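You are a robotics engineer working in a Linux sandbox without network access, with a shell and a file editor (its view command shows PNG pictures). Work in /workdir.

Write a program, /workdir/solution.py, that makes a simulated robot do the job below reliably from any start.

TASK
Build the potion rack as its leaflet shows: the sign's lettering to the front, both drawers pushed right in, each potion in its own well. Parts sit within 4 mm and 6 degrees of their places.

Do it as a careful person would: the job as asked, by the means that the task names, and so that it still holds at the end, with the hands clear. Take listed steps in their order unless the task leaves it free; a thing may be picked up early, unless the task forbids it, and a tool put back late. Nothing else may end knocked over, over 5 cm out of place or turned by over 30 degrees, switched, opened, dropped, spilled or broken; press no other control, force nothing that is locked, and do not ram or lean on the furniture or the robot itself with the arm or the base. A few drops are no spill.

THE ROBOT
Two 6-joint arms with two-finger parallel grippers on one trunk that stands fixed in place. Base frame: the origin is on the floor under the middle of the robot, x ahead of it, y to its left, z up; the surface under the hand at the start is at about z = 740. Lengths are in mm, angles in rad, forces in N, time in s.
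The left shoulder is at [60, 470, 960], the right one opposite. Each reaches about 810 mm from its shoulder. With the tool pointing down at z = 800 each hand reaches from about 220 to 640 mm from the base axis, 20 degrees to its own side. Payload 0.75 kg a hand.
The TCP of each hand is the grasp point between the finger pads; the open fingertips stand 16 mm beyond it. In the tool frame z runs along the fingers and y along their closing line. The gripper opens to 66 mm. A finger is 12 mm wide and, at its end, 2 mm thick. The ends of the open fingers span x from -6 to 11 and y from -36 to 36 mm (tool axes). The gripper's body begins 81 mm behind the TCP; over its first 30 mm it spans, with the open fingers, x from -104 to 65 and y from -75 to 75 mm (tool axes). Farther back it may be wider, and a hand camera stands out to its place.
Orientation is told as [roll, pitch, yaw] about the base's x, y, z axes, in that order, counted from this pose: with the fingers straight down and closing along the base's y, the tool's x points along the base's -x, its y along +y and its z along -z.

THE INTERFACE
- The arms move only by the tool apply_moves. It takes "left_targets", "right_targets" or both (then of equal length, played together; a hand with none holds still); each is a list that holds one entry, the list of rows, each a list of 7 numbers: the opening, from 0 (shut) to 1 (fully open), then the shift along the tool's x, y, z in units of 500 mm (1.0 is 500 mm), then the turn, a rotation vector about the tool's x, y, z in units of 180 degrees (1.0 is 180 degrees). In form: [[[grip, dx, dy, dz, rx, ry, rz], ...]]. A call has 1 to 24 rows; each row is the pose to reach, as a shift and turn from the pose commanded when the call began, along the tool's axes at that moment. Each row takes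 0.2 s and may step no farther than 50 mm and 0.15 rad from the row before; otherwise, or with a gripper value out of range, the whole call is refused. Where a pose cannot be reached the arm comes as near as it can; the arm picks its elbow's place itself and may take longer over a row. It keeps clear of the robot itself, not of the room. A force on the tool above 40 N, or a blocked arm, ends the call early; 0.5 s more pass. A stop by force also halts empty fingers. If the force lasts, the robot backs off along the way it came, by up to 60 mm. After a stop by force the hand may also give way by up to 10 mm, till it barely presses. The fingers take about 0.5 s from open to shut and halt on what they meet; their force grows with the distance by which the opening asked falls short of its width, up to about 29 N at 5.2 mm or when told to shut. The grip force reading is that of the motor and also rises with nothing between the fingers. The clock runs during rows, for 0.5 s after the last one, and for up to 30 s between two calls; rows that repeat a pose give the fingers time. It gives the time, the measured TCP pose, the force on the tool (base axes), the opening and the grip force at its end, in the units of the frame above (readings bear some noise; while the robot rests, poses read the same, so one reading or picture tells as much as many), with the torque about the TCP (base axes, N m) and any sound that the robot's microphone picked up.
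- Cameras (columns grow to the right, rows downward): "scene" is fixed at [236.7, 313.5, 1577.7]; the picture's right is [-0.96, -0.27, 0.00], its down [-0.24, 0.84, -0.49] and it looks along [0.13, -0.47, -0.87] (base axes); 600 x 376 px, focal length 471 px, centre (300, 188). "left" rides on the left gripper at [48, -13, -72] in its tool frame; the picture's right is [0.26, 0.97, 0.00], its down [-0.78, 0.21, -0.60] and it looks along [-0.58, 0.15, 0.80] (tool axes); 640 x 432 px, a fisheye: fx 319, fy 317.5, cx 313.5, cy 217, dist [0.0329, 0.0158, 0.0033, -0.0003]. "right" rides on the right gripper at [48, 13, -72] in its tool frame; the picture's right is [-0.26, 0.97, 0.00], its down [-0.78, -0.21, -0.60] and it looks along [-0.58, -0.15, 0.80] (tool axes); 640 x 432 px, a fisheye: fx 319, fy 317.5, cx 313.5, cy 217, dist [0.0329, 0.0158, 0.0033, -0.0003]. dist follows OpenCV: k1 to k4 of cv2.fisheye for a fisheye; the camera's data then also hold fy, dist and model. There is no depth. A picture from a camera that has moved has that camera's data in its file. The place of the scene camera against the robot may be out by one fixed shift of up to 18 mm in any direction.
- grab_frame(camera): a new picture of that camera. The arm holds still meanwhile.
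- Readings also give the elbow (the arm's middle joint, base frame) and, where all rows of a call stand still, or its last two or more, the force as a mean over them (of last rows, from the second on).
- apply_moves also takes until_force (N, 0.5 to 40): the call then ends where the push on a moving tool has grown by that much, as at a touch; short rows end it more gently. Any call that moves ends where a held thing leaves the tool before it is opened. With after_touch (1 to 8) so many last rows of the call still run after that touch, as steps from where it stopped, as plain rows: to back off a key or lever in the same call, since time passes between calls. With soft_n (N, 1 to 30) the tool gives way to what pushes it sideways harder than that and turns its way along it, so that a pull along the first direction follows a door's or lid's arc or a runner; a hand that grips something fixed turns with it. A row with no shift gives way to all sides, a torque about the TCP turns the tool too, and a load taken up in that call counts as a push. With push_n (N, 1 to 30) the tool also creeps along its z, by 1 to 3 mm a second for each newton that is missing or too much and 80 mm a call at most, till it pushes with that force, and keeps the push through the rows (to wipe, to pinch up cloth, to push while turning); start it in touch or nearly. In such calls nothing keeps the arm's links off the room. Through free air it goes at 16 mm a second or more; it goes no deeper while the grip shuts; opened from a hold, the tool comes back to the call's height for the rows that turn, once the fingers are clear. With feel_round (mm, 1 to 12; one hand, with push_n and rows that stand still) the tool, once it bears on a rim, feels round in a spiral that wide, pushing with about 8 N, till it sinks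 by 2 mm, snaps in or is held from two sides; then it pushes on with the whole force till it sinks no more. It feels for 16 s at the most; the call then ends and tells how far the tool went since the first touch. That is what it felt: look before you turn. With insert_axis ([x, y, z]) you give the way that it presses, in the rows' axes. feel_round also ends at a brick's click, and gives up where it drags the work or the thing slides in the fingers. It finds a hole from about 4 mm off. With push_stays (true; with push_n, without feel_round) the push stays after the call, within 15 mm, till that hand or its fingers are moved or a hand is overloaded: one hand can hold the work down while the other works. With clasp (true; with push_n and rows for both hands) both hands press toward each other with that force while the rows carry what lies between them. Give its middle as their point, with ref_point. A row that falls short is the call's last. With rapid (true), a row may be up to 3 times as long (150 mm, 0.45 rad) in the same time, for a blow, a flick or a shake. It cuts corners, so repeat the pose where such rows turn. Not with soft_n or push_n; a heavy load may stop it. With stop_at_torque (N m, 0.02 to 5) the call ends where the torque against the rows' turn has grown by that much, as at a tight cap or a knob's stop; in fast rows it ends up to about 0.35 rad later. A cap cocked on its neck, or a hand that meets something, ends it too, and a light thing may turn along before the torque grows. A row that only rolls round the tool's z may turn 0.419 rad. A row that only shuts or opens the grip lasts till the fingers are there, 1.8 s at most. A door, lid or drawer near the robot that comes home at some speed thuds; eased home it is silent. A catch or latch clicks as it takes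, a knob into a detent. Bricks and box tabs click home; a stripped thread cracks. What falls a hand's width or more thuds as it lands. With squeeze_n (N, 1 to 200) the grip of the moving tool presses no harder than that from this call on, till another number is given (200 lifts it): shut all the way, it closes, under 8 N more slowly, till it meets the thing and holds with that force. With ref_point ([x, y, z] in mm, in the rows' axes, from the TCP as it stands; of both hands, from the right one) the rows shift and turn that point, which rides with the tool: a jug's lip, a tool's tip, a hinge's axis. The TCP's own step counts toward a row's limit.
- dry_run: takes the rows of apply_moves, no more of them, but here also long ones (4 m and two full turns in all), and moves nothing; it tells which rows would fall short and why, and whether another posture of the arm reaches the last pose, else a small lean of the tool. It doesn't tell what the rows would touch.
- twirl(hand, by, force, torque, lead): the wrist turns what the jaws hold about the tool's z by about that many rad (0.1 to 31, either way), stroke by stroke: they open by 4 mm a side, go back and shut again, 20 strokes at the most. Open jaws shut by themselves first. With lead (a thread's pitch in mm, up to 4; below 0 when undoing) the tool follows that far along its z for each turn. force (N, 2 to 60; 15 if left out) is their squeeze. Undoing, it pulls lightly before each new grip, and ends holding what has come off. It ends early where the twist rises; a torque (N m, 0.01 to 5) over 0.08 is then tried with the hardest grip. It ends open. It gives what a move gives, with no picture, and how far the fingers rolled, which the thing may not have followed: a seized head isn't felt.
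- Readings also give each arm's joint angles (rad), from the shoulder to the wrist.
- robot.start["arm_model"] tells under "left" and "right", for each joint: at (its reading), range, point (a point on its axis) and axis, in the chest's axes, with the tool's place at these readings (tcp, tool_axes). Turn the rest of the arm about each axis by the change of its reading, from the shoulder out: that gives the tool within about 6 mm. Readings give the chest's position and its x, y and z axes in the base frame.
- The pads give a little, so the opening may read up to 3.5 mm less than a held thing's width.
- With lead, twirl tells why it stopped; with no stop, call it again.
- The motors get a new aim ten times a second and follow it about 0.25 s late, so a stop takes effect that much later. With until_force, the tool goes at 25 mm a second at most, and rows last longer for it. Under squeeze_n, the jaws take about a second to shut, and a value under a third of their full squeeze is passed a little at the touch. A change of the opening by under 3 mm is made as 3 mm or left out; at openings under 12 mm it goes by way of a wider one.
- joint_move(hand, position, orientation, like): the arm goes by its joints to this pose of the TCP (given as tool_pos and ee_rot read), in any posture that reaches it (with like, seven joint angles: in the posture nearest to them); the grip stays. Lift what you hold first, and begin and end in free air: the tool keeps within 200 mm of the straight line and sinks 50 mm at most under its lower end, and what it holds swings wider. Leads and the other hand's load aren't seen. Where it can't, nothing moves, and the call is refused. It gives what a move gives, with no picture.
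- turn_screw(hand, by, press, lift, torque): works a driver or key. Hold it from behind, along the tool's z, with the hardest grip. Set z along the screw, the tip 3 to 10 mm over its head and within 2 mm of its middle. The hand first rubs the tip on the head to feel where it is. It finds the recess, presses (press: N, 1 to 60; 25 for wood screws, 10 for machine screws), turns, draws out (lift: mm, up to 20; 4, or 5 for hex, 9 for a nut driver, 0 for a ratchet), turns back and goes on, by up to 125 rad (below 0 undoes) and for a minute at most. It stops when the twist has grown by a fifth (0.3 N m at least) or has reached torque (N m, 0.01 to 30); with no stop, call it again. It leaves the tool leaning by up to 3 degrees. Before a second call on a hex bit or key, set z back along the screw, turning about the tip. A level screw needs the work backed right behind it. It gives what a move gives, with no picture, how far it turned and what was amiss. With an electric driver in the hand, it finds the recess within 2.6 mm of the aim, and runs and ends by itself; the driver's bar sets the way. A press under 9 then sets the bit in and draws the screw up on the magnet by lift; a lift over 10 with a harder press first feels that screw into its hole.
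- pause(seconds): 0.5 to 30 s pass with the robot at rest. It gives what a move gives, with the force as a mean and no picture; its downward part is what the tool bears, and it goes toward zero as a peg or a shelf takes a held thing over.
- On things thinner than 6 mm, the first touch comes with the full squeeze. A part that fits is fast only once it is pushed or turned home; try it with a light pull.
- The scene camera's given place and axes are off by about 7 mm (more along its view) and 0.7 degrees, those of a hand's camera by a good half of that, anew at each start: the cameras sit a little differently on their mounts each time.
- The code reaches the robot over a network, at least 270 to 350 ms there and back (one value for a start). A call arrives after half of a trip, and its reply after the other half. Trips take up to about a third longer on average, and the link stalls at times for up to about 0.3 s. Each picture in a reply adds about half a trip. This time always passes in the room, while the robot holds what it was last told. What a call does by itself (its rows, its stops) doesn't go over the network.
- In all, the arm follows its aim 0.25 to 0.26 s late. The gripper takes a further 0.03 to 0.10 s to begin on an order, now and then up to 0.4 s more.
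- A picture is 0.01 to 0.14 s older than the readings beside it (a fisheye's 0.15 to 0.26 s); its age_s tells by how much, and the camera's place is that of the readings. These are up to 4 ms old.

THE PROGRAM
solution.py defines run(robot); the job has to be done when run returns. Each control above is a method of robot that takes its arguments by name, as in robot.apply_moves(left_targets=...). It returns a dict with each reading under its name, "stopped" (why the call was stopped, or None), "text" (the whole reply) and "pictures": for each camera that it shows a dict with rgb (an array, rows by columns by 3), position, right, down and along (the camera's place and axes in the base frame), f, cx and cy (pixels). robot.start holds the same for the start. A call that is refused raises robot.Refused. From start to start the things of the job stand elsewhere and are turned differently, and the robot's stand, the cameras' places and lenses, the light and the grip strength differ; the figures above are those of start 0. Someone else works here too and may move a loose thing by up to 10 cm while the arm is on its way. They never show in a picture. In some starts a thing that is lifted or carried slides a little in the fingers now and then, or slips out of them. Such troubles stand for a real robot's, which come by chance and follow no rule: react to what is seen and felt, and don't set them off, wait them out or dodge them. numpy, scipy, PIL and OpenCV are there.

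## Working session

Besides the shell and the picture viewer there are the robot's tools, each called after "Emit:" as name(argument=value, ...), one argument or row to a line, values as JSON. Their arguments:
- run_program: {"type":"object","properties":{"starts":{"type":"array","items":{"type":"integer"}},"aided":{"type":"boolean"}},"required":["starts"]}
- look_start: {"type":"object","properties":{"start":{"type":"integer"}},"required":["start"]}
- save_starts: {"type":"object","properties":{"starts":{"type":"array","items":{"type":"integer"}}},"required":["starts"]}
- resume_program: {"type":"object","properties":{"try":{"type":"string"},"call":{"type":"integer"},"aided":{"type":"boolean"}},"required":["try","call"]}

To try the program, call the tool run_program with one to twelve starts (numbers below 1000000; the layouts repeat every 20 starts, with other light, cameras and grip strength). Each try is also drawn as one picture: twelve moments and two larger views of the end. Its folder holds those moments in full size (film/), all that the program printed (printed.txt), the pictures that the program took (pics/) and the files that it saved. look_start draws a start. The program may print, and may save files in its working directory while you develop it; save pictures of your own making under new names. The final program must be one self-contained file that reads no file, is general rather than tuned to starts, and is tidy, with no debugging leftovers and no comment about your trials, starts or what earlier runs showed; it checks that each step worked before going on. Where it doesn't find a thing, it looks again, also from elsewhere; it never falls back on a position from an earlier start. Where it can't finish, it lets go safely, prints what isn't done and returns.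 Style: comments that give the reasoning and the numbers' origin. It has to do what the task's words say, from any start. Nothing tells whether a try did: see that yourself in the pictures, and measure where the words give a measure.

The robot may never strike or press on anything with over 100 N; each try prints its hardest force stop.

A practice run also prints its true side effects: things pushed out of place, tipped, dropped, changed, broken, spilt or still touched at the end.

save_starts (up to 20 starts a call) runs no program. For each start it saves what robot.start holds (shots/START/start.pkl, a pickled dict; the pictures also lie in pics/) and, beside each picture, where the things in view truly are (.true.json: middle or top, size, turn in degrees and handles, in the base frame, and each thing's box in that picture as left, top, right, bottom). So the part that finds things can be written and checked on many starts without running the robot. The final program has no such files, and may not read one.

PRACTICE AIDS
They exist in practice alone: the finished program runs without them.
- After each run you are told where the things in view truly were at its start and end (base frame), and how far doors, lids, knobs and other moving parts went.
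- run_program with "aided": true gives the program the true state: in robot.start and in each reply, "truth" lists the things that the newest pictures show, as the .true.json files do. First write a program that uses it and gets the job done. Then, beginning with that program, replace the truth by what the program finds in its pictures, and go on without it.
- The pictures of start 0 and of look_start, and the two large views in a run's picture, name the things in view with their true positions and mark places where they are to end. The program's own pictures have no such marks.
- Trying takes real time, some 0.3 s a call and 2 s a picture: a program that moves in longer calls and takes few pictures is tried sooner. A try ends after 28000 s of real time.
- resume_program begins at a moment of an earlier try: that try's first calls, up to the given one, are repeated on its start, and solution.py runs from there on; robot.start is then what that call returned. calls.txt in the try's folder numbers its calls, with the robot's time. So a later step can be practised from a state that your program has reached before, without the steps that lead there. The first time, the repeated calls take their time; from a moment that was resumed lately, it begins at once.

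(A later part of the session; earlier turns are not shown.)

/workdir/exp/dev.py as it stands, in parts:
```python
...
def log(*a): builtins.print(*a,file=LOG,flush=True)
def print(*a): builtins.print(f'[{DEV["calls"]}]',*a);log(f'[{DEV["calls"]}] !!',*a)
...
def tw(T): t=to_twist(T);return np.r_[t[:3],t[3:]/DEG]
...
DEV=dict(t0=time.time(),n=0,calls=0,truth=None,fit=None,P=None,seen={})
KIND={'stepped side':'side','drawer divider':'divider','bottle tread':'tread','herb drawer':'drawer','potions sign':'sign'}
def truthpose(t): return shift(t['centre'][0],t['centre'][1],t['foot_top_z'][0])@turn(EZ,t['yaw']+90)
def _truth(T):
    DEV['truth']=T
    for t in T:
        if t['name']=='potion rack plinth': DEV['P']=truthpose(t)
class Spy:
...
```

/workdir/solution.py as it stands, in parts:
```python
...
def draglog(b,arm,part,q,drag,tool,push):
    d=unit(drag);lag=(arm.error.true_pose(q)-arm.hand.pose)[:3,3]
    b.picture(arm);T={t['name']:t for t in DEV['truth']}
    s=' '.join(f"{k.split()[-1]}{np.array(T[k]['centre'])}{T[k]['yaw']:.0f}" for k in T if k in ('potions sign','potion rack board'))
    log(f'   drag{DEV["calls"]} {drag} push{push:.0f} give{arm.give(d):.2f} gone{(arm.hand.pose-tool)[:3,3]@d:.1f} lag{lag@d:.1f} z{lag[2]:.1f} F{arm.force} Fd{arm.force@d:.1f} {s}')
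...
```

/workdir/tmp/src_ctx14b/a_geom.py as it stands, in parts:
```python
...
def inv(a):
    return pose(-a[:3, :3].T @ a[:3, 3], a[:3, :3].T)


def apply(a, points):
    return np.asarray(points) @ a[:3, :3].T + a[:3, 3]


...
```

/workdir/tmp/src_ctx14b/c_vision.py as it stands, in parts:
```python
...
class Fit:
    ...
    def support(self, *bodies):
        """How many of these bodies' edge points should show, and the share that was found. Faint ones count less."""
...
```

```bash
cd /workdir && cat src/m_job.py src/l_stock.py
```

```text
from l_stock import *

# ----------------------------------------------------------------------------
# The job
# ----------------------------------------------------------------------------


def departure(part, place):
    """How far a part's middle is from its place (mm) and by how much it is turned (degrees).

    What the rack itself rules out is the pictures' error, of up to 3 mm, and doesn't count: no part sinks below
    its place, none is down in its opening and yet to one side, and a drawer in its bay can only be too far out.
    """
    relative = inv(place.plinth.pose @ place.local) @ part.pose
    off = apply(relative, part.shape.middle) - part.shape.middle
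    if in_bay(part, place):
        return max(-off[0], 0), 0.0
    distance = np.linalg.norm(off - np.clip(off, -3, (3, 3, 0)))
    if part.kind == "potion":
        # It either stands straight or wedges at over 10 degrees, so its hard-to-see tilt is given 2 degrees.
        return distance, np.arccos(min(relative[2, 2], 1)) / DEG - 2
    return distance, min(apart(twin, relative)[1] for twin in symmetries_of(part.name))


def sits(part, place):
    """Well inside the task's 4 mm and 6 degrees, which leaves room for the pictures' error."""
    return not part.doubtful and max(np.divide(departure(part, place), (2.8, 4.5))) < 1


def in_bay(part, place):
    """Up to 56 mm out, a drawer is still between the walls, so it can't be this near to its bay and not in it."""
    off = apply(inv(place.pose) @ part.pose, part.shape.middle) - part.shape.middle
    is_near = (np.abs(off + 23 * EX) < (33, 10, 12)).all() and apart(place.pose, part.pose)[1] < 18
    return part.kind == "drawer" and is_near


def measure(bench, part, place, views):
    """Measures a part in the rack without taking for granted that it sits: a wedged one looks much the same.

    Gives the number of its edge points that are in view.
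    """
    middle = shift(*part.shape.middle)
    doubt, strays = spread(2, 2, middle), spread(2.5, 5, middle)
    if in_bay(part, place):  # it can only slide; left free, the fit would sink its shaded edges out of sight
        part.local = place.pose @ shift(-departure(part, place)[0])
        doubt = strays = spread((3, 1, 0.3), (0.3, 0.3, 1))
    count, share = refit(part, views, bench.things, doubt, strays, 7)
    # In plain view, a plate has over nine tenths of its edge points, and the other parts have seven tenths.
    part.doubtful = count >= 20 and share < (0.8 if count >= 70 and part.kind not in STANDS_ALONE else THERE)
    part.lay(part.pose, 1, 1)
    return count


def look_at_rack(bench, arms, target, side):
    """A view from the front and from one side, as a list that is empty if no hand gets there."""
    arm = go_to_see(bench, arms, target, (1, 0.6 * side, -1), 240)
    return [bench.look(arm)] if arm else []


def sits_from_two_sides(bench, part, place):
    views, arm = [bench.last_view], min(bench.arms, key=lambda arm: apart(arm.hand.pose, place.pose)[0])
    views += look_at_rack(bench, [arm], apply(part.pose, part.shape.middle), arm.kinematics.hand_sign)
    measure(bench, part, place, views)
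    return sits(part, place)


def settle_in(part, place):
    """From now on the part counts as built in."""
    part.relabel(min(symmetries_of(part.name), key=lambda twin: apart(part.pose @ twin, place.pose)[1]))
    place.part, part.place = part, place
    part.keep_to_place()


def in_the_way(bench, part, place):
    """The other loose parts that lie in a place or in the way into it."""
    passing = [place.pose @ step for step in (*place.ways[0].steps, np.eye(4))]
    return [other for other in bench.parts if other is not part and not other.place
            and min(gap(part.shape, where, other.shape, other.pose) for where in passing) < 3]


def take_anyhow(bench, parts):
    """Picks up one of these parts, to be laid aside or passed on, or else drags one clear. False if neither works."""
    if any(gap(part.shape, shift(60) @ part.pose, bench.leaflet.shape, bench.leaflet.pose) < FAR for part in parts):
        find_leaflet(bench)
    for part in parts:
        if hold := next(iter(pickups(bench, part, part.pose)), None) or awkward_pickup(bench, part, part.pose):
            pick_up(bench, part, hold)
            has_slid(hold.arm)
            return True
    return any(drag_clear(bench, part) for part in parts)


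def follow(bench, route, part, place):
    arm = route.first.arm
    if not arm.held:
        pick_up(bench, part, route.first)
        if has_slid(arm):
            return
    if route.seat:
        seat(bench, part, route.seat, place)
    elif route.taker:
        hand_over(bench, part, arm, route.taker, route.meeting)
    else:
        put_down(bench, arm, route.spot)


def advance(bench, places):
    """Takes the next step toward filling one of these open places."""
    holder = next((arm for arm in bench.arms if arm.held), None)
    loose = [holder.held] if holder else [part for part in bench.parts if not part.place]
    pairs = [(part, place) for place in places for part in loose if part.name == place.name]
    for part, place in pairs * (not holder):
        if max(np.divide(departure(part, place), (8, 12))) < 1 and sits_from_two_sides(bench, part, place):
            return settle_in(part, place)
        if part.doubtful:
            raise Mishap(f"the {part.name} doesn't look right")
        if in_bay(part, place):
            return push_drawer(bench, part, place)
    # A part that has been taken before comes first: it may lie awkwardly, and what is built next could shut it in.
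    for group in ([pair for pair in pairs if (pair[0].origin is None) == untouched] for untouched in (False, True)):
        blockers = {pair: in_the_way(bench, *pair) for pair in group}
        options = [(route, *pair) for pair in group if not blockers[pair] and (route := plan_route(bench, *pair))]
        if options:
            return follow(bench, *min(options, key=lambda option: option[0].flaw))
        if holder:
            return lay_aside(bench, holder)
        if take_anyhow(bench, dict.fromkeys(sum(blockers.values(), []) + [part for part, _ in group])):
            return
    neighbours = [other for other in loose if other.kind in STANDS_ALONE and other.name != places[0].name
                  and any(gap(part.shape, part.pose, other.shape, other.pose) < FAR for part, _ in pairs)]
    if not take_anyhow(bench, neighbours):
        for part, _ in pairs:
            part.doubtful = True  # it may not lie quite as it seems
        bench.in_vain(f"no hand can get at the {places[0].name}")


def inspect(bench, steps):
    """Measures what has been built afresh, from two sides. Gives the places whose parts don't sit.

    They count as open again, unless they bear other parts.
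    """
    middle, faulty = apply(bench.plinth.pose, (-10, 0, 80)), []
    views = look_at_rack(bench, bench.arms, middle, 1) + look_at_rack(bench, bench.arms, middle, -1)
    built = [place for step in steps for place in step if place.part]
    if any(place.name == "tread" for place in built):
        # Little shows now of the plates that it lies on, but it can't sit unless they do.
        built = [place for place in built if place.name not in ("side", "divider")]
    for place in built:
        part, before = place.part, place.part.pose
        # Under 50 edge points are too few to overrule the earlier check.
        if measure(bench, part, place, views) >= 50 and not sits(part, place):
            faulty.append(place)
            if not any(place in other.supports for other in built):
                part.leave_place()
                continue
        part.local, part.doubtful = before, False
        part.keep_to_place()
    return faulty


def build(bench, steps):
    """Works through the leaflet's steps. After a mishap it takes stock and goes on from what it finds."""
    turns = collections.Counter()
    find_missing(bench, find_rack(bench))
    while True:
        places = tuple(next(filter(None, ([place for place in step if not place.part] for step in steps)), []))
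        # A part takes up to five turns of this loop. If it takes many more, the fault may lie in the rack.
        turns[places] += 1
        if turns[places] > (35 if places else 5):
            raise Stuck("too many tries")
        try:
            take_stock(bench)
            if places and turns[places] % 9:
                advance(bench, places)
            elif not (faulty := inspect(bench, steps)) and not places:
                return
            elif not places and all(place.part for place in faulty):
                raise Stuck("not seen to sit: " + ", ".join(place.title for place in faulty))
        except Mishap as mishap:
            print(mishap)


def withdraw(bench):
    """Sets down whatever is still held, if possible where it was taken from, and takes the hands away."""
    for arm in bench.arms:
        for action in (lambda: get_clear(bench, arm), lambda: arm.held and put_down(bench, arm, arm.held.origin),
                       lambda: arm.held and lower_to_touch(arm), lambda: park(bench, arm)):
            try:
                action()
            except Mishap as mishap:
                print(mishap)


def run(robot):
    bench = Bench(robot)
    steps = leaflet_steps(bench.plinth)
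    try:
        build(bench, steps)
        print("the rack is built")
    except (Stuck, Mishap) as reason:
        print("giving up:", reason)
        for place in itertools.chain(*steps):
            if not place.part:
                print("not in place:", place.title)
    withdraw(bench)
from k_seat import *

# ----------------------------------------------------------------------------
# Taking stock: at the start, and after every mishap
# ----------------------------------------------------------------------------

# Points in the plinth's frame and the directions from which to look at them. The first two show the two
# groups of parts, and with the rest the views take in the whole board and the bench beside it.
ROUND = (((0, 200, 30), (0.5, 0, -1)), ((-10, -220, 0), (0.5, 0, -1)), ((-100, -60, 0), (0, 0, -1)),
         ((-10, -220, 0), (0.2, 0.6, -1)), ((60, -120, 0), (0.2, 0.3, -1)), ((-80, -360, 0), (0, 0, -1)),
         ((-100, 100, 0), (0, 0, -1)), ((0, 200, 30), (0.3, -0.6, -1)), ((60, 120, 0), (0.2, -0.3, -1)),
         ((-40, 360, 0), (0, 0, -1)), ((-100, -500, 0), (0, 0, -1)), ((-100, 500, 0), (0, 0, -1)))
PAPER = tones((223, 206, 176)), np.array([0.25, 0.04, 0.05])  # the leaflet's white, and how much it varies


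def find_rack(bench):
    """Anchors the frame on the plinth and tells each arm where it stands against it. Gives the two views."""
    views = []
    for arm in bench.arms[::-1]:
        picture = bench.calibrate_camera(arm, bench.robot.start["pictures"][arm.name])
        elsewhere = [(0, 0), (-60, -120), (-60, 120), (60, -200), (60, 200)]
        has_moved = arm.aim_is_exact  # then that picture is stale
        seen = None if has_moved else see_plinth(arm, bench.view(arm, picture))
        while seen is None:
            if not elsewhere:
                raise Stuck(f"the {arm.name} hand's camera doesn't find the plinth")
            if go_to_see(bench, [arm], apply(bench.plinth.pose, (*elsewhere.pop(0), 0)), (0.4, 0, -1), 360):
                picture = bench.picture(arm)
                seen = see_plinth(arm, bench.view(arm, picture))
        if not views:
            bench.plinth.local = shift(*seen[:2, 3], BOARD_LEVEL) @ turn(EZ, np.arctan2(seen[1, 0], seen[0, 0]) / DEG)
        arm.error.unanchor(bench.plinth.pose[:3, 3])
        arm.error.learn(arm.q, bench.plinth.pose @ inv(seen) @ arm.hand.pose, spread(3, 0.5))
        views.append(bench.look(arm, picture=picture))
    return views


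def seek(bench, search, part, tumbled, reach):
    """Tries the part's last pose, the rails, its places in the rack, and all within reach (mm) of where it was."""
    area = bench.plinth.pose[:2, 3] + np.array([(-230, -600), (230, 600)])
    likely = [(bench.board.pose @ shift(x, y) @ turn(EZ, yaw + half), 1)
              for name, x, y, yaw, _ in RAILS for half in (0, 180) if name == part.name]
    if part.drift is not None:
        likely += [(shift(z=up) @ place.pose, 5) for step in leaflet_steps(bench.plinth) for place in step
                   for up in (0, 8) if place.name == part.name]
        middle = apply(part.pose, part.shape.middle)[:2]
        area = np.clip(middle + [[-reach], [reach]], *area)
        likely = [(part.pose, 4)] + [(where, lean) for where, lean in likely if within(area, where[:2, 3])]
    elif search.find(part, likely):
        return True
    likely += search.suggestions(part.name, area, RESTS[:1], 0, False)
    # A fallen part may lie flat, across a rail or another part, on the rack's pegs, or lean on the rack.
    for lean, perched in ((0, False), (10, False), (6, True), (25, True)) * tumbled:
        likely += search.suggestions(part.name, area, RESTS, lean, perched)
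    return search.find(part, likely)


def search_in(bench, views):
    return Search(views, bench.board, [bench.stand, *(body for body in bench.things[1:] if body.parent is None)])


def borne_out(bench, part, views):
    """From afar a part can look much the same upside down. So it is sought once more, in close views from two sides."""
    middle = apply(part.pose, part.shape.middle)
    for side in 1, -1:
        arm = go_to_see(bench, bench.arms, middle, (0.5, 0.9 * side, -1), 210)
        views = views + ([bench.look(arm)] if arm else [])
    return seek(bench, search_in(bench, views[-4:]), part, True, 35)


def find_missing(bench, views=()):
    """Looks from ever more places until all parts are known: round where a part was, then all over the bench."""
    views, first_time = list(views), not bench.parts
    sights = [(apply(part.pose, part.shape.middle), direction) for part in bench.missing[:1] if not first_time
              for direction in ((0.3, 0, -1), (0.4, 0.6, -1), (0.4, -0.6, -1))]
    sights += [(apply(bench.plinth.pose, target), direction) for target, direction in ROUND]
    for count, (target, direction) in enumerate(sights, 1):
        arm = go_to_see(bench, bench.arms, target, direction)
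        views = views[-4:] + ([bench.look(arm)] if arm else [])
        if arm and count >= 2:
            search = search_in(bench, views)
            for part in list(bench.missing):
                last = part.local
                found = seek(bench, search, part, not first_time or count > 4, 170 if count <= 3 else 1000)
                if found and (first_time or borne_out(bench, part, views)):
                    bench.regain(part)
                else:
                    part.local = last
            if not bench.missing:
                return
    bench.in_vain("can't find the " + " and the ".join(part.name for part in bench.missing))


def rate_leaflet(view, wheres):
    """For each pose, at how many points of the leaflet's foot and ends the picture is white only on the inner side."""
    foot = [[(2.5, y, 5), (-5, y, 0)] for y in range(-200, 201, 10)]
    ends = [[(z / 2, side * y, z) for y in (205, 215)] for z in range(10, 121, 10) for side in (-1, 1)]
    rim = np.array(foot + ends).reshape(-1, 3)
    pixels = view.pixels(rim @ wheres[:, :3, :3].transpose(0, 2, 1) + wheres[:, None, :3, 3])
    white = likeness(tones(view.sample(pixels) ** (1 / GAMMA)) - view.cast, *PAPER)
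    shown = view.shows(pixels)
    return ((white[:, ::2] - white[:, 1::2]) * shown[:, ::2] * shown[:, 1::2]).sum(1)


def find_leaflet(bench):
    """Narrows the room that is kept for the leaflet down to where it stands, if two views show that clearly."""
    views = [bench.look(arm) for side in (1, -1)
             if (arm := go_to_see(bench, bench.arms, apply(bench.plinth.pose, (180, 90 * side, 30)), (0.7, 0, -1), 380))]
    best, ranges = (0, np.array([190, 0, 0])), np.array([60, 160, 15])
    for count, share in (20000, 1), (2000, 0.1):
        guesses = best[1] + RANDOM.uniform(-share, share, (count, 3)) * ranges
        wheres = np.array([bench.plinth.pose @ shift(x, y, -9) @ turn(EZ, yaw) for x, y, yaw in guesses])
        best = best_rated([best, *zip(sum((rate_leaflet(view, wheres) for view in views), np.zeros(count)), guesses)])
    if best[0] > 30:  # a right pose gets 60 or more
        x, y, yaw = best[1]
        bench.leaflet = Body("leaflet", shift(x - 6, y, -9) @ turn(EZ, yaw), SHAPES["leaflet"], bench.plinth)


def get_clear(bench, arm):
    """Draws a hand that is close to things away from them."""
    if room_at(bench, arm, arm.q) < 10:
        arm.trim[:] = 0
        arm.play(np.linspace(arm.q, way_out(bench, arm, arm.q), 6)[1:])


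def find_in_hand(bench, arm):
    """Finds a part that has swung round in the fingers, for which it takes the other hand's view from the side."""
    part, other = arm.held, bench.other(arm)
    if arm.hand.pose[2, 3] < BOARD_LEVEL + 170:  # its far end may still rest on something
        arm.play(np.linspace(arm.q, raised(arm, arm.q, 90), 10)[1:])
    bench.parts.remove(part)
    views = [bench.look(arm)]
    bench.parts.append(part)
    middle, across = apply(arm.hand.pose, PINCH), arm.hand.pose[:3, 1]
    outward = unit(middle - other.kinematics.shoulder)
    options = [viewpoint(bench, other, middle, outward + side * across, distance)
               for side in (1, -1) for distance in (240, 320, 420)]
    _, tool = cheapest(options)
    if tool is not None:
        other.opening = OPENING
        travel(bench, other, tool)
        bench.parts.remove(part)
        views.append(bench.look(other))
        # The two hands' errors differ by up to 6 mm, so this view is lined up with the holding fingers.
        views[1].camera.doubt = spread(3.5, 0.1)
        fit = Fit(views[1:], bench.bodies, arm.fingers).run()
        fit.restore(fit.results if fit.support(*arm.fingers)[1] > 0.6 else fit.priors)
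        views[1].camera.doubt = spread(0.7, 0.1)
        bench.parts.append(part)
    pinch, before = arm.grasp.tool @ shift(*PINCH), part.local
    part.local = inv(arm.grasp.tool)
    doubt, strays = spread((3, 1, 3), (2, 6, 2), pinch), spread((5, 0, 5), (0, 35, 0), pinch)
    count, share = refit(part, views, bench.bodies, doubt, strays, 60)
    park(bench, other)
    found = count >= 20 and share > 0.6
    has_moved = max(apart(inv(before), inv(part.local))) > 3  # mm or degrees; the view from the side is no better
    part.attach(arm.hand, inv(part.local if found and has_moved else before), PINCH)
    part.doubtful &= not found
    if part.doubtful:
        raise Mishap(f"can't make out how the {part.name} sits in the fingers")


def check_hold(bench, arm):
    """Brings up to date how a part sits in the fingers."""
    part, was_in_doubt = arm.held, arm.held.doubtful
    bench.look(arm, part)
    if was_in_doubt or part.support[1] < part.unswung:
        find_in_hand(bench, arm)
        if not has_slid(arm):
            part.unswung = THERE  # a false alarm: held like this, it shows no better
    has_slid(arm)


def regain_bearings(bench):
    """The board has been pushed, or a hand isn't where it seems. Each arm finds the rack again from above.

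    A fit only finds it from about 2 cm off, so it is begun from several guesses.
    """
    for arm in bench.arms:
        if go_to_see(bench, [arm], bench.plinth.pose[:3, 3], (0.6, 0, -1), 380):
            picture, state, tries = bench.picture(arm), arm.error.state, []
            strays = arm.error.unanchor(bench.plinth.pose[:3, 3])
            for guess in np.zeros(3), *RANDOM.normal(size=(12, 3)):
                arm.error.state = state + strays @ guess
                fit = bench.fit(arm, bench.view(arm, picture))
                tries.append((merit(*fit.support(*bench.landmarks)) + 5 * (not tries), arm.error.state))
                fit.restore(fit.priors)
            arm.error.state = best_rated(tries)[1]
            bench.look(arm, picture=picture)


def take_stock(bench):
    """Finds out what the hands still hold, gets them clear, and finds again whatever isn't where it was."""
    for arm in bench.arms:
        part = arm.held
        if part:
            arm.grip(0)
            if not arm.grasp.fits(arm.width):
                print(f"the {part.name} has slipped out")
                arm.held, part.doubtful = None, True
                for other in bench.parts:
                    if other.parent is None and not other.place:
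                        other.lay(other.pose, 2, 2)  # it may have been hit
                part.lay(shift(z=BOARD_LEVEL - apply(part.pose, part.shape.corners)[:, 2].min()) @ part.pose, 5, 5)
        get_clear(bench, arm)
    if bench.astray:
        regain_bearings(bench)
    for arm in bench.arms:
        if arm.held:
            check_hold(bench, arm)
    for part in [part for part in bench.parts if part.doubtful and part.parent is None]:
        bench.lose(part)
    if bench.missing:
        find_missing(bench)
```

```bash
cd /workdir && sed -n 120,175p exp/dev.py; ls runs/051_start539/*.pkl | tr '\n' ' '; grep -n "drag_clear\|!!" runs/051_start539/log.txt | head -30
```

```text
def checkpoint(b):
    with open(f'state{DEV["calls"]}.pkl','wb') as f: Pk(f).dump((b,DEV['calls'],DEV['P']))
def restore(robot,path):
    class Up(pickle.Unpickler):
        def persistent_load(s,p): return robot if p[0]=='robot' else {**SHAPES,**FINGER_SHAPES}[p[1]]
    b,DEV['calls'],DEV['P']=Up(open(path,'rb')).load()
    b.astray=getattr(b,'astray',False);b.vain_efforts=0
    steps=leaflet_steps(b.plinth);places={p.title:p for s in steps for p in s}
    for p in b.parts:
        if p.place: p.place=places[p.place.title];p.place.part=p
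    return b,steps
_stock=take_stock
def take_stock(b):
    if DEV.get('ck')!=DEV['calls']: checkpoint(b);DEV['ck']=DEV['calls'];log('== checkpoint',DEV['calls'])
    return _stock(b)
RESUME=None
_run=run
def run(robot):
    global Bench,leaflet_steps,find_rack,find_missing
    t0=time.time();robot=Spy(robot)
    try:
        if RESUME:
            b,steps=restore(robot,RESUME);fm=find_missing
            find_rack=lambda b:'skip';find_missing=lambda b,v=():None if v=='skip' else fm(b,v)
            HOOK(b,steps) if 'HOOK' in globals() else None
            try: build(b,steps)
            except (Stuck,Mishap) as e: print('giving up',e)
            withdraw(b)
        else: _run(robot)
    except Exception as e: print('CAP' if str(e)=='CAP' else traceback.format_exc()[-900:])
    print('real %.0f s'%(time.time()-t0))
_blook=Bench.look
def blook(self,arm,part=None,picture=None):
    if part is not None and part.parent is arm.hand:
        picture=picture or self.picture(arm)
        with open(f'snap{DEV["calls"]}.pkl','wb') as f: Pk(f).dump((self,DEV['truth'],DEV['P']))
    return _blook(self,arm,part,picture)
Bench.look=blook
runs/051_start539/snap117.pkl runs/051_start539/snap121.pkl runs/051_start539/snap131.pkl runs/051_start539/snap134.pkl runs/051_start539/snap138.pkl runs/051_start539/snap140.pkl runs/051_start539/snap143.pkl runs/051_start539/snap145.pkl runs/051_start539/snap151.pkl runs/051_start539/snap158.pkl runs/051_start539/snap174.pkl runs/051_start539/snap177.pkl runs/051_start539/snap179.pkl runs/051_start539/snap194.pkl runs/051_start539/snap197.pkl runs/051_start539/snap20.pkl runs/051_start539/snap213.pkl runs/051_start539/snap215.pkl runs/051_start539/snap232.pkl runs/051_start539/snap235.pkl runs/051_start539/snap237.pkl runs/051_start539/snap24.pkl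 runs/051_start539/snap248.pkl runs/051_start539/snap251.pkl runs/051_start539/snap26.pkl runs/051_start539/snap270.pkl runs/051_start539/snap272.pkl runs/051_start539/snap34.pkl runs/051_start539/snap43.pkl runs/051_start539/snap63.pkl runs/051_start539/snap65.pkl runs/051_start539/snap74.pkl runs/051_start539/snap77.pkl runs/051_start539/snap81.pkl runs/051_start539/snap83.pkl runs/051_start539/snap90.pkl runs/051_start539/snap98.pkl runs/051_start539/state102.pkl runs/051_start539/state104.pkl runs/051_start539/state132.pkl runs/051_start539/state138.pkl runs/051_start539/state162.pkl runs/051_start539/state165.pkl runs/051_start539/state201.pkl runs/051_start539/state203.pkl runs/051_start539/state221.pkl runs/051_start539/state255.pkl runs/051_start539/state257.pkl runs/051_start539/state270.pkl runs/051_start539/state280.pkl runs/051_start539/state305.pkl runs/051_start539/state330.pkl runs/051_start539/state350.pkl runs/051_start539/state439.pkl runs/051_start539/state47.pkl runs/051_start539/state49.pkl runs/051_start539/state75.pkl runs/051_start539/state8.pkl 100:[138] !! the divider has slid in the fingers
199:[270] !! the sign isn't where it was
209:[280] !! the right arm has stopped in row 7 (right hand): the held thing left the tool; the commanded pose is now the measured one
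211:[281] !! the sign has slipped out
221:[294] drag_clear sign
244:[323] drag_clear sign
257:[348] drag_clear sign
260:[350] !! the tread isn't where it was
325:[439] !! can't find the drawer
374:[475] !! CAP
375:[475] !! real 2417 s
```

```bash
cd /workdir && cat > exp/dragx.py <<'EOF'
RESUME='/workdir/runs/051_start539/state280.pkl'
def HOOK(b,steps):
    for p in b.parts+b.missing: p.drags=[(d[0],d[1],10) for d in p.drags]
_moved=board_has_moved
def board_has_moved(b,arm):
    before=arm.hand.pose;r=_moved(b,arm);T={t['name']:t for t in DEV['truth']}
    s=' '.join(f"{k.split()[-1]}{np.array(T[k]['centre'])}{T[k]['yaw']:.0f}" for k in T if k in ('potions sign','potion rack board','potion rack plinth'))
    log(f'   watch{DEV["calls"]} {r} {tw(inv(before)@DEV["last"].results[DEV["last"].unknowns.index(arm.hand)])} {DEV["last"].support(b.plinth)} {s}');return r
_si=settle_in
def settle_in(p,pl):
    _si(p,pl);print(pl.title,'settled');raise RuntimeError('CAP')
_plan_drag=plan_drag
def plan_drag(b,p):
    r=_plan_drag(b,p);print('drag',p.name,'at',apply(inv(b.plinth.pose)@p.pose,p.shape.middle).round(),'by',r[2]);return r
EOF
grep -n "class Fit" -A75 src/c_vision.py | sed -n 1,110p; ./py tools/build.py dev dragx
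```

```text
263:class Fit:
264-    """Moves the doubtful bodies until the model's edges lie on those of the pictures."""
265-
266-    NOISE = 1.0  # px; neighbouring points err alike, so this is several times one point's scatter
267-
268-    def __init__(self, views, bodies, measured):
269-        self.views, self.bodies, self.measured = views, bodies, measured
270-        chains = [link for body in [*measured, *(view.camera for view in views)] for link in body.chain()]
271-        self.unknowns = [body for body in dict.fromkeys(chains) if body.doubt is not None]
272-        self.priors = [body.local.copy() for body in self.unknowns]
273-        size = 6 * len(self.unknowns)
274-        self.prior_doubt = np.zeros((size, size))
275-        for k, body in enumerate(self.unknowns):
276-            self.prior_doubt[6 * k:6 * k + 6, 6 * k:6 * k + 6] = body.doubt + spread(1e-3, 1e-3)
277-        self.prior_weight = np.linalg.inv(self.prior_doubt)
278-        self.doubt = self.prior_doubt
279-
280-    def run(self, balance=False):
281-        reach = self._look(self.prior_doubt)
282-        if reach > 5:
283-            self._explore(self.prior_doubt, reach)
284-            self._look(reach=max(6, reach // 3))
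285-            self._explore(self.prior_doubt / 9, max(6, reach // 3))
286-        self._settle(3.0, 2.0, 1.5, 1.0)
287-        for edges in self.edges * balance:
288-            edges.balance()
289-        self._look(reach=5)
290-        self._settle(1.5, 1.0, 0.8, 0.7)
291-        self.results = [body.local.copy() for body in self.unknowns]
292-        self.matched = [edges.match(edges.offsets(), 0.8)[1] > 0.45 for edges in self.edges]
293-        return self
294-
295-    def restore(self, poses):
296-        """Puts the bodies back to self.priors or to self.results."""
297-        for body, local in zip(self.unknowns, poses):
298-            body.local = local.copy()
299-
300-    def _departure(self):
301-        return np.concatenate([to_twist(inv(prior) @ body.local) for body, prior in zip(self.unknowns, self.priors)])
302-
303-    def _move(self, step):
304-        for k, body in enumerate(self.unknowns):
305-            body.local = body.local @ from_twist(step[6 * k:6 * k + 6])
306-
307-    def _look(self, doubt=None, reach=None):
308-        self.edges = [Edges(view, self.bodies, self.measured) for view in self.views]
309-        self.edges = [edges for edges in self.edges if len(edges.owner)]
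310-        if reach is None:
311-            jacobians = [edges.jacobian(self.unknowns) for edges in self.edges]
312-            wander = np.concatenate([np.sqrt(((j @ doubt) * j).sum(1)) for j in jacobians] + [[1.0]])
313-            reach = int(np.clip(3 * np.percentile(wander, 90), 5, 60))
314-        for edges in self.edges:
315-            edges.search(reach)
316-        return reach
317-
318-    def _explore(self, doubt, reach):
319-        """Cross-entropy search, which does not get caught on the nearest edge as the fine fit would."""
320-        if not self.edges:
321-            return
322-        jacobian = np.vstack([edges.jacobian(self.unknowns) for edges in self.edges])
323-        rows = np.unique(np.linspace(0, len(jacobian) - 1, 500).astype(int))
324-        jacobian, departure = jacobian[rows], self._departure()
325-        mean = np.zeros(len(doubt))
326-        for blur in np.geomspace(max(reach / 8, 1.5), 1.2, 4):
327-            table = np.vstack([edges.worth(blur) for edges in self.edges])[rows]
328-            table[:, [0, -1]] = 0
329-            for _ in range(3):
330-                steps = mean + RANDOM.standard_normal((700, len(mean))) @ np.linalg.cholesky(doubt).T
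331-                columns = np.clip(2 * steps @ jacobian.T + table.shape[1] / 2, 0, table.shape[1] - 1).astype(int)
332-                total = departure + steps
333-                value = table[np.arange(len(rows)), columns].sum(1) - ((total @ self.prior_weight) * total).sum(1)
334-                best = steps[np.argsort(-value)[:50]]
335-                doubt = 0.75 * (best - mean).T @ (best - mean) / len(best) + 0.2 * doubt
336-                mean = best.mean(0)
337-        self._move(mean)
338-
3084 lines
```

Emit:
resume_program(
  try="051_start539",
  call=280,
  aided=true,
)

```text
start 539: the program ran to its end; ended at 1045 s after 87 calls; force stops 0; side effects: none; picture: runs/053_start539/film.png
truly, at the start (base frame, mm): stepped side middle [568.0, 176.0, 831.0], turned 0.0 degrees; bottle tread middle [405.0, 188.0, 756.0], turned -44.0 degrees; herb drawer middle [472.0, -251.0, 766.0], turned -80.0 degrees; stepped side middle [508.0, 164.0, 831.0], turned -180.0 degrees; bottle tread middle [321.0, -152.0, 756.0], turned 79.0 degrees; herb drawer middle [472.0, -348.0, 766.0], turned -105.0 degrees; drawer divider middle [538.0, 68.0, 773.0], turned -90.0 degrees; potions sign middle [571.0, -302.0, 769.0], turned -90.0 degrees; red potion middle [378.0, -327.0, 774.0], turned -90.0 degrees; yellow potion middle [397.0, -236.0, 774.0], turned 5.0 degrees; blue potion middle [368.0, -380.0, 774.0], turned 83.0 degrees; green potion middle [353.0, -271.0, 774.0], turned -90.0 degrees; potion rack plinth middle [478.0, -80.0, 764.0], turned -90.0 degrees; potion rack board middle [453.0, -80.0, 750.0], turned -90.0 degrees; potion rack leaflet middle [741.0, -169.0, 873.0], turned -96.0 degrees
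truly, at the end (base frame, mm): stepped side middle [484.0, -145.0, 837.0], turned -90.0 degrees; bottle tread middle [493.0, -79.0, 854.0], turned -90.0 degrees; herb drawer middle [471.0, -251.0, 766.0], turned -80.0 degrees; stepped side middle [483.0, -13.0, 837.0], turned -90.0 degrees; bottle tread middle [449.0, -79.0, 812.0], turned 90.0 degrees; herb drawer middle [472.0, -348.0, 766.0], turned -105.0 degrees; drawer divider middle [465.0, -79.0, 780.0], turned 90.0 degrees; potions sign middle [610.0, -203.0, 750.0], turned -85.0 degrees; red potion middle [378.0, -327.0, 774.0], turned -90.0 degrees; yellow potion middle [397.0, -236.0, 774.0], turned 5.0 degrees; blue potion middle [368.0, -380.0, 774.0], turned 83.0 degrees; green potion middle [353.0, -271.0, 774.0], turned -90.0 degrees; tea towel middle [598.0, -553.0, 760.0], its own corners [[592.0, -685.0, 741.0], [658.0, -571.0, 742.0], [541.0, -448.0, 741.0], [571.0, -637.0, 759.0]], 23% lying open
[281] the sign has slipped out
[294] drag sign at [ 133. -124.    2.] by [ -0. -36.   0.]
[330] drag sign at [ 133. -124.    1.] by None
[330] no hand can get at the sign
[342] drag sign at [ 133. -124.    2.] by None
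[342] no hand can get at the sign
[354] drag sign at [ 133. -124.    2.] by None
[354] no hand can get at the sign
[366] drag sign at [ 133. -124.    1.] by None
[366] giving up no hand can get at the sign
[367] real 403 s
```

```bash
cd /workdir && cut -c1-220 runs/053_start539/log.txt | sed -n 1,45p; sed -n 209,262p runs/051_start539/log.txt | cut -c1-200
```

```text
== checkpoint 280
[281] !! the sign has slipped out
[281] find_missing ['sign']
   look284 r marks=343,0.82 hand[-1.3 -0.2 -0.4  0.3  0.   0. ]
   look286 r marks=432,0.87 hand[ 0.7 -0.5  0.2 -0.1  0.1  0. ]
   seek sign (True, 170) True [ 113.9 -125.9    8.7   -4.1  107.1    4.3] err[ 1.  -0.1  1.8] 8s
   look288 r marks=177,0.82 hand[ 0.1 -0.5  1.  -0.2 -0.   0. ]
   seek sign (True, 35) True [ 114.2 -126.1    8.2   -3.9  108.2    5. ] err[ 1.1 -0.2  0.9] 13s
   look291 l marks=181,0.93 hand[-0.3 -1.1 -0.5  0.1  0.2 -0. ]
   look294 r marks=238,0.96 hand[-1.5 -0.3  0.2  0.1  0.1 -0. ]
[294] awkward_pickup sign
[294] drag_clear sign
[294] awkward_pickup sign
[294] awkward_pickup sign
[294] awkward_pickup sign
[294] awkward_pickup sign
[294] awkward_pickup sign
[294] awkward_pickup sign
[294] awkward_pickup sign
[294] awkward_pickup sign
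[294] !! drag sign at [ 133. -124.    2.] by [ -0. -36.   0.]
   look297 l marks=670,0.91 hand[-1.  -1.7 -0.8 -0.2  0.3 -0.1]
   look300 r marks=6,0.95 hand[ 0.2 -0.  -0.1 -0.3 -0.6 -0.4] sign=159,0.99 at[ 114.8 -125.5    7.6   -4.   108.5    5.2] err[1.6 0.5 0.3]
   watch308 True [-1.9 -0.3  0.  -0.2 -0.4  0.2] (93, np.float64(0.9544424837026844)) sign[ 611. -203.  751.]-85 plinth[478. -79. 764.]-90 board[453. -80. 750.]-90
== checkpoint 309
   look313 l marks=579,0.91 hand[ 27.4  34.8 -18.1   0.3   1.1   3.5] DOUBT:sign
   look318 r marks=594,0.88 hand[ 0.  -0.5 -0.8 -0.  -0.   0.1] DOUBT:sign
[318] find_missing ['sign']
   look320 r marks=112,0.85 hand[-1.1  0.  -0.8  0.   0.1 -0.2]
   look322 r marks=297,0.89 hand[ 0.2  0.4  1.2 -0.2 -0.  -0.1]
   seek sign (True, 170) True [ 114.3 -125.9    8.1   -3.3  109.4    4.6] err[ 1.1 -0.2  0.5] 9s
   look324 r marks=178,0.84 hand[-0.2  0.1  0.5 -0.   0.1  0. ]
   seek sign (True, 35) True [ 114.4 -126.1    7.9   -3.3  109.2    4.4] err[ 1.2 -0.5  0.3] 15s
   look327 l marks=183,0.93 hand[-1.6 -1.1 -0.8  0.2  0.2 -0. ]
   look330 r marks=235,0.92 hand[-0.7  0.   0.   0.   0.1  0.1]
[330] awkward_pickup sign
[330] drag_clear sign
[330] awkward_pickup sign
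[330] awkward_pickup sign
[330] awkward_pickup sign
[330] awkward_pickup sign
[330] awkward_pickup sign
[330] !! drag sign at [ 133. -124.    1.] by None
[330] !! no hand can get at the sign
== checkpoint 330
[280] !! the right arm has stopped in row 7 (right hand): the held thing left the tool; the commanded pose is now the measured one
== checkpoint 280
[281] !! the sign has slipped out
[281] find_missing ['sign']
   look284 r marks=342,0.82 hand[-1.1 -0.2 -0.3  0.3  0.   0. ]
   look286 r marks=430,0.88 hand[ 0.8  0.1 -0.4 -0.1  0.1  0. ]
   seek sign (True, 170) True [ 113.6 -126.4   10.1   -4.2  107.2    3.8] err[ 0.6 -0.7  3.2] 10s
   look288 r marks=182,0.84 hand[-0.  -0.7  1.3 -0.3  0.  -0. ]
   seek sign (True, 35) True [ 114.4 -126.2    7.7   -3.8  108.2    5.1] err[ 1.3 -0.3  0.5] 21s
   look291 l marks=185,0.90 hand[-0.  -1.  -0.8  0.   0.2 -0.1]
   look294 r marks=238,0.95 hand[-1.3 -0.6 -0.3  0.1  0.1  0. ]
[294] awkward_pickup sign
[294] drag_clear sign
[294] awkward_pickup sign
[294] awkward_pickup sign
[294] awkward_pickup sign
[294] awkward_pickup sign
[294] awkward_pickup sign
[294] awkward_pickup sign
[294] awkward_pickup sign
[294] awkward_pickup sign
[294] awkward_pickup sign
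[294] awkward_pickup sign
   look297 r marks=17,0.83 hand[-0.1  0.1 -0.2 -0.2 -0.3 -0.3] sign=175,0.99 at[ 115.  -125.5    7.4   -3.9  108.2    5. ] err[1.9 0.4 0.2]
== checkpoint 305
   look309 l marks=632,0.90 hand[ 0.8 -0.4  0.7 -0.3 -0.3  0.1] DOUBT:sign
[309] find_missing ['sign']
   look313 r marks=85,0.78 hand[-1.1 -1.   0.1  0.   0.2  0. ]
   look315 r marks=427,0.92 hand[ 0.8 -0.1 -0.1  0.1  0.2  0.1]
   seek sign (True, 170) True [ 109.9 -216.2   11.7   -2.2  113.5    3. ] err[ 0.2 -1.1  1.8] 10s
   look317 r marks=178,0.87 hand[ 0.1 -0.5  0.4 -0.2  0.1 -0.1]
   seek sign (True, 35) True [ 110.1 -216.2   11.1   -2.2  113.8    3. ] err[ 0.4 -1.1  1. ] 30s
   look320 l marks=186,0.92 hand[-0.6 -0.6 -0.6  0.1  0.1 -0.1]
   look323 r marks=236,0.94 hand[-1.1  0.   0.   0.1 -0.   0.1]
[323] awkward_pickup sign
[323] drag_clear sign
   look325 r marks=12,0.92 hand[-0.3  0.4 -0.3  0.   0.  -0.1] sign=165,0.95 at[ 110.7 -215.2   10.1   -2.1  113.8    3. ] err[ 1.  -0.1  0. ]
== checkpoint 330
   look334 l marks=600,0.85 hand[-14.9 -29.4  15.8  -0.9  -2.1  -4.4] sign:90,0.41 DOUBT:sign
[334] find_missing ['sign']
   look338 r marks=264,0.20 hand[ 0.4 -2.4  6.8  0.4  1.6 -1.9] drawer:101,0.08 drawer:125,0.07 tread:26,0.00 tread:113,0.12 DOUBT:drawer DOUBT:drawer DOUBT:tread
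   look340 r marks=325,0.30 hand[ 7.7 -3.   0.9 -0.4  0.5 -1.8] yellow potion:21,0.29 drawer:136,0.05 drawer:119,0.09 side:21,0.33 tread:96,0.15 DOUBT:drawer DOUBT:drawer DOUBT:tread
   seek sign (True, 170) True [  47.4 -216.4    1.8    2.5   90.6   -2.3] err[-55.9   1.5  -1.4] 16s
   look342 r marks=122,0.20 hand[ 0.6 -2.8  1.2  1.1 -0.7 -0.1] yellow potion:74,0.27 drawer:113,0.06 drawer:77,0.07 DOUBT:yellow potion DOUBT:drawer DOUBT:drawer DOUBT:tread
   seek sign (True, 35) True [  47.6 -215.9    1.8    2.4   90.3   -2.7] err[-55.6   1.9  -1.3] 24s
   look345 l marks=160,0.94 hand[-0.7 -0.7 -0.8  0.1  0.  -0. ] DOUBT:yellow potion DOUBT:drawer DOUBT:drawer DOUBT:tread
   look348 r marks=266,0.09 hand[ 3.1 -4.4 -2.6 -0.4  1.  -0.9] drawer:54,0.19 drawer:136,0.10 side:58,0.07 side:57,0.04 tread:37,0.03 DOUBT:yellow potion DOUBT:drawer DOUBT:drawer DOUBT:tread
[348] awkward_pickup sign
[348] drag_clear sign
[348] awkward_pickup sign
   look350 r marks=25,0.20 hand[-2.7 -4.5 -0.7  0.5 -0.4 -1.4] sign=129,0.94 at[  49.  -215.1    2.     2.4   90.9   -3.5] err[-54.2   2.4  -1.3] red potion:20,0.10 yellow potion:30,0.03 green potion:
[350] !! the tread isn't where it was
== checkpoint 350
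[350] find_missing ['yellow potion', 'drawer', 'drawer', 'tread']
```

```bash
cd /workdir && sed -n 1,130p src/c_vision.py; sed -n 338,389p src/c_vision.py
```

```text
from b_shapes import *

# ----------------------------------------------------------------------------
# Fitting the shapes to pictures
# ----------------------------------------------------------------------------


def spread(mm, degrees, frame=np.eye(4)):
    """The covariance of a twist from its standard deviations along and about the axes of a frame."""
    effect = twist_map(frame) * np.concatenate([np.ones(3) * mm, np.ones(3) * degrees * DEG])
    return effect @ effect.T


class Body:
    """A frame that rides on its parent (or stands in the base frame), perhaps with a shape.

    doubt is the covariance of its pose, as a twist in its own axes; None holds it fixed.
    """

    def __init__(self, name, local, shape=None, parent=None, doubt=None):
        self.name, self.local, self.shape, self.parent, self.doubt = name, local, shape, parent, doubt

    @property
    def pose(self):
        return self.local if self.parent is None else self.parent.pose @ self.local

    def put(self, where, parent, doubt):
        self.local = where if parent is None else inv(parent.pose) @ where
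        self.parent, self.doubt = parent, doubt

    def chain(self):
        return [self] + ([] if self.parent is None else self.parent.chain())


def camera_pose(picture):
    return pose(picture["position"],
                squared_up(np.column_stack([picture[axis] for axis in ("right", "down", "along")])))


def tones(rgb):
    """Log brightness and two log colour ratios: light and colour cast only shift them."""
    red, green, blue = np.moveaxis(np.log(np.asarray(rgb, np.float32) + 10), -1, 0)
    return np.stack([(red + green + blue) / 3, red - green, green - blue], -1)


GAMMA = 1.5  # with this exponent, tabs and their slots measure the same from both sides
TONES = tones(list(COLOURS.values()))  # material, (facing up, upright), tone
TONE_SPREAD = np.array([[0.22, 0.07, 0.10], [0.38, 0.13, 0.20]])  # upright faces take on the colours round them
GLASS = np.array(["potion" in name for name in COLOURS])
TONE_SLACK = np.where(GLASS, 2.2, [1.5 if name in ("slot", "hole", "well", "purple", "label") else 1.0
                                   for name in COLOURS])


def expected_tones(materials, upward):
    share = np.clip(upward, 0, 1)[:, None]
    mean = TONES[materials, 0] * share + TONES[materials, 1] * (1 - share)
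    return mean, (TONE_SPREAD[0] * share + TONE_SPREAD[1] * (1 - share)) * TONE_SLACK[materials, None]


def likeness(tone, mean, deviation):
    """1 for the expected colour, falling off slowly enough to forgive shadows and gloss."""
    return 1 / (1 + (((tone - mean) / deviation) ** 2).sum(-1) / 9) ** 2


class View:
    """One picture with its lens and the body of its camera (x right, y down, z along)."""

    def __init__(self, picture, camera, cast=(0, 0, 0)):
        self.camera, self.cast, self.foreground = camera, np.array(cast, float), []
        # The lens blurs light, not grey values: edges are only unbiased with the gamma undone.
        self.light = cv2.GaussianBlur(np.asarray(picture["rgb"], np.float32) ** GAMMA, (0, 0), 0.6)
        self.rgb = self.light ** (1 / GAMMA)
        self.focal = np.array([picture["f"], picture.get("fy", picture["f"])])
        self.centre = np.array([picture["cx"], picture["cy"]])
        self.bend = np.array([1, *picture["dist"]]) if picture.get("model") == "fisheye" else None
        self.size = np.array(self.rgb.shape[1::-1])

    def freeze(self, foreground, doubt):
        """Keeps the camera, and the bodies that hid part of the picture, where they were when it was taken."""
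        self.camera = Body(self.camera.name, self.camera.pose, doubt=doubt)
        self.foreground = [Body(body.name, inv(self.camera.pose) @ body.pose, body.shape, self.camera)
                           for body in foreground]
        return self

    def _radius(self, angle):
        if self.bend is None:
            return np.tan(np.minimum(angle, 1.5))
        return angle * np.polyval(self.bend[::-1], angle ** 2)

    def project(self, points):
        """Pixels of points that are given in the camera's frame."""
        off_axis = np.hypot(points[..., 0], points[..., 1]) + 1e-9
        scale = self._radius(np.arctan2(off_axis, points[..., 2])) / off_axis
        return points[..., :2] * scale[..., None] * self.focal + self.centre

    def pixels(self, points):
        return self.project(apply(inv(self.camera.pose), points))

    def rays(self, pixels):
        """Unit rays through pixels, in the base frame."""
        flat = (pixels - self.centre) / self.focal
        radius = np.linalg.norm(flat, axis=-1, keepdims=True) + 1e-9
        angles = np.linspace(0, 1.45, 600)
        angle = np.interp(radius, self._radius(angles), angles)
        return np.concatenate([flat / radius * np.sin(angle), np.cos(angle)], -1) @ self.camera.pose[:3, :3].T

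    def shows(self, pixels, border=4):
        """The fisheye's corners are black beyond 1.13 focal lengths from the centre."""
        inside = ((pixels > border) & (pixels < self.size - 1 - border)).all(-1)
        return inside & (np.linalg.norm((pixels - self.centre) / self.focal, axis=-1) < 1.11)

    def sample(self, pixels):
        grid = np.asarray(pixels, np.float32).reshape(-1, pixels.shape[-2], 2)
        colours = cv2.remap(self.light, grid, None, cv2.INTER_LINEAR, borderMode=cv2.BORDER_REPLICATE)
        return colours.reshape(*pixels.shape[:-1], 3)

    def render(self, bodies, pixels):
        """What the model shows at pixels: depth, body, material, upward part of the normal, roughness."""
        rays, eye = self.rays(pixels), self.camera.pose[:3, 3]
        depth, upward = np.full(len(rays), np.inf), np.zeros(len(rays))
        owner, material, rough = np.full(len(rays), -1), np.full(len(rays), -1), np.zeros(len(rays), bool)
        for index, body in enumerate([*bodies, *self.foreground]):
            where, shape = body.pose, body.shape
            to_middle = apply(where, shape.middle) - eye
            slack = to_middle @ to_middle - shape.radius ** 2
            near = np.flatnonzero(rays @ to_middle > (np.sqrt(slack) if slack > 0 else -np.inf))
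            if len(near):
                reach, solid, normal = shape.cast(apply(inv(where), eye), rays[near] @ where[:3, :3])
                nearer = reach < depth[near]
                near, solid = near[nearer], solid[nearer]

    def _settle(self, *blurs):
        for blur in blurs:
            normal, pull = self.prior_weight.copy(), -self.prior_weight @ self._departure()
            for edges in self.edges:
                offsets, jacobian = edges.offsets(), edges.jacobian(self.unknowns)
                places, weight, _ = edges.match(offsets, blur)
                weighted = jacobian.T * weight / (self.NOISE * edges.slack) ** 2
                normal += weighted @ jacobian
                pull += weighted @ (places - offsets)
            self.doubt = np.linalg.inv(normal)
            self._move(self.doubt @ pull)

    def support(self, *bodies):
        """How many of these bodies' edge points should show, and the share that was found. Faint ones count less."""
        expected = found = 0.0
        for edges, matched in zip(self.edges, self.matched):
            mine = np.isin(edges.owner, [self.bodies.index(body) for body in bodies if body in self.bodies])
            weight = mine * np.minimum(edges.contrast / 4, 1) ** 2 * np.where(matched, 1, edges.lit)
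            expected += weight.sum()
            found += weight @ matched
        return round(expected), found / max(expected, 1)

    def doubt_of(self, body):
        k = 6 * self.unknowns.index(body)
        return self.doubt[k:k + 6, k:k + 6]

    def misses(self, body, share, count=10):
        """A part in place has two thirds of its edge points or more, less in shadow; chance gives a quarter."""
        expected, found = self.support(body)
        return expected >= count and found < share


def merit(count, share):
    """Rates a fit's support. A pose that hides most of a part mustn't win with a few lucky points."""
    return count * (share - 0.4)


def refit(part, views, bodies, doubt, strays, count):
    """Fits one part from its pose and from count more, drawn round it with the covariance strays.

    Leaves it at the best of them, with a slight preference for the first, and gives that fit's support.
    """
    start, tries = part.local, []
    for stray in np.zeros(6), *RANDOM.multivariate_normal(np.zeros(6), strays, count):
        # In many small steps, a wide turn keeps to its axis.
        part.local, part.doubt = start @ np.linalg.matrix_power(from_twist(stray / 64), 64), doubt
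        fit = Fit(views, bodies, [part]).run()
        tries.append((merit(*fit.support(part)) + 3 * (not tries), fit.support(part), part.local))
        fit.restore(fit.priors)
    _, support, part.local = best_rated(tries)
    return support
```

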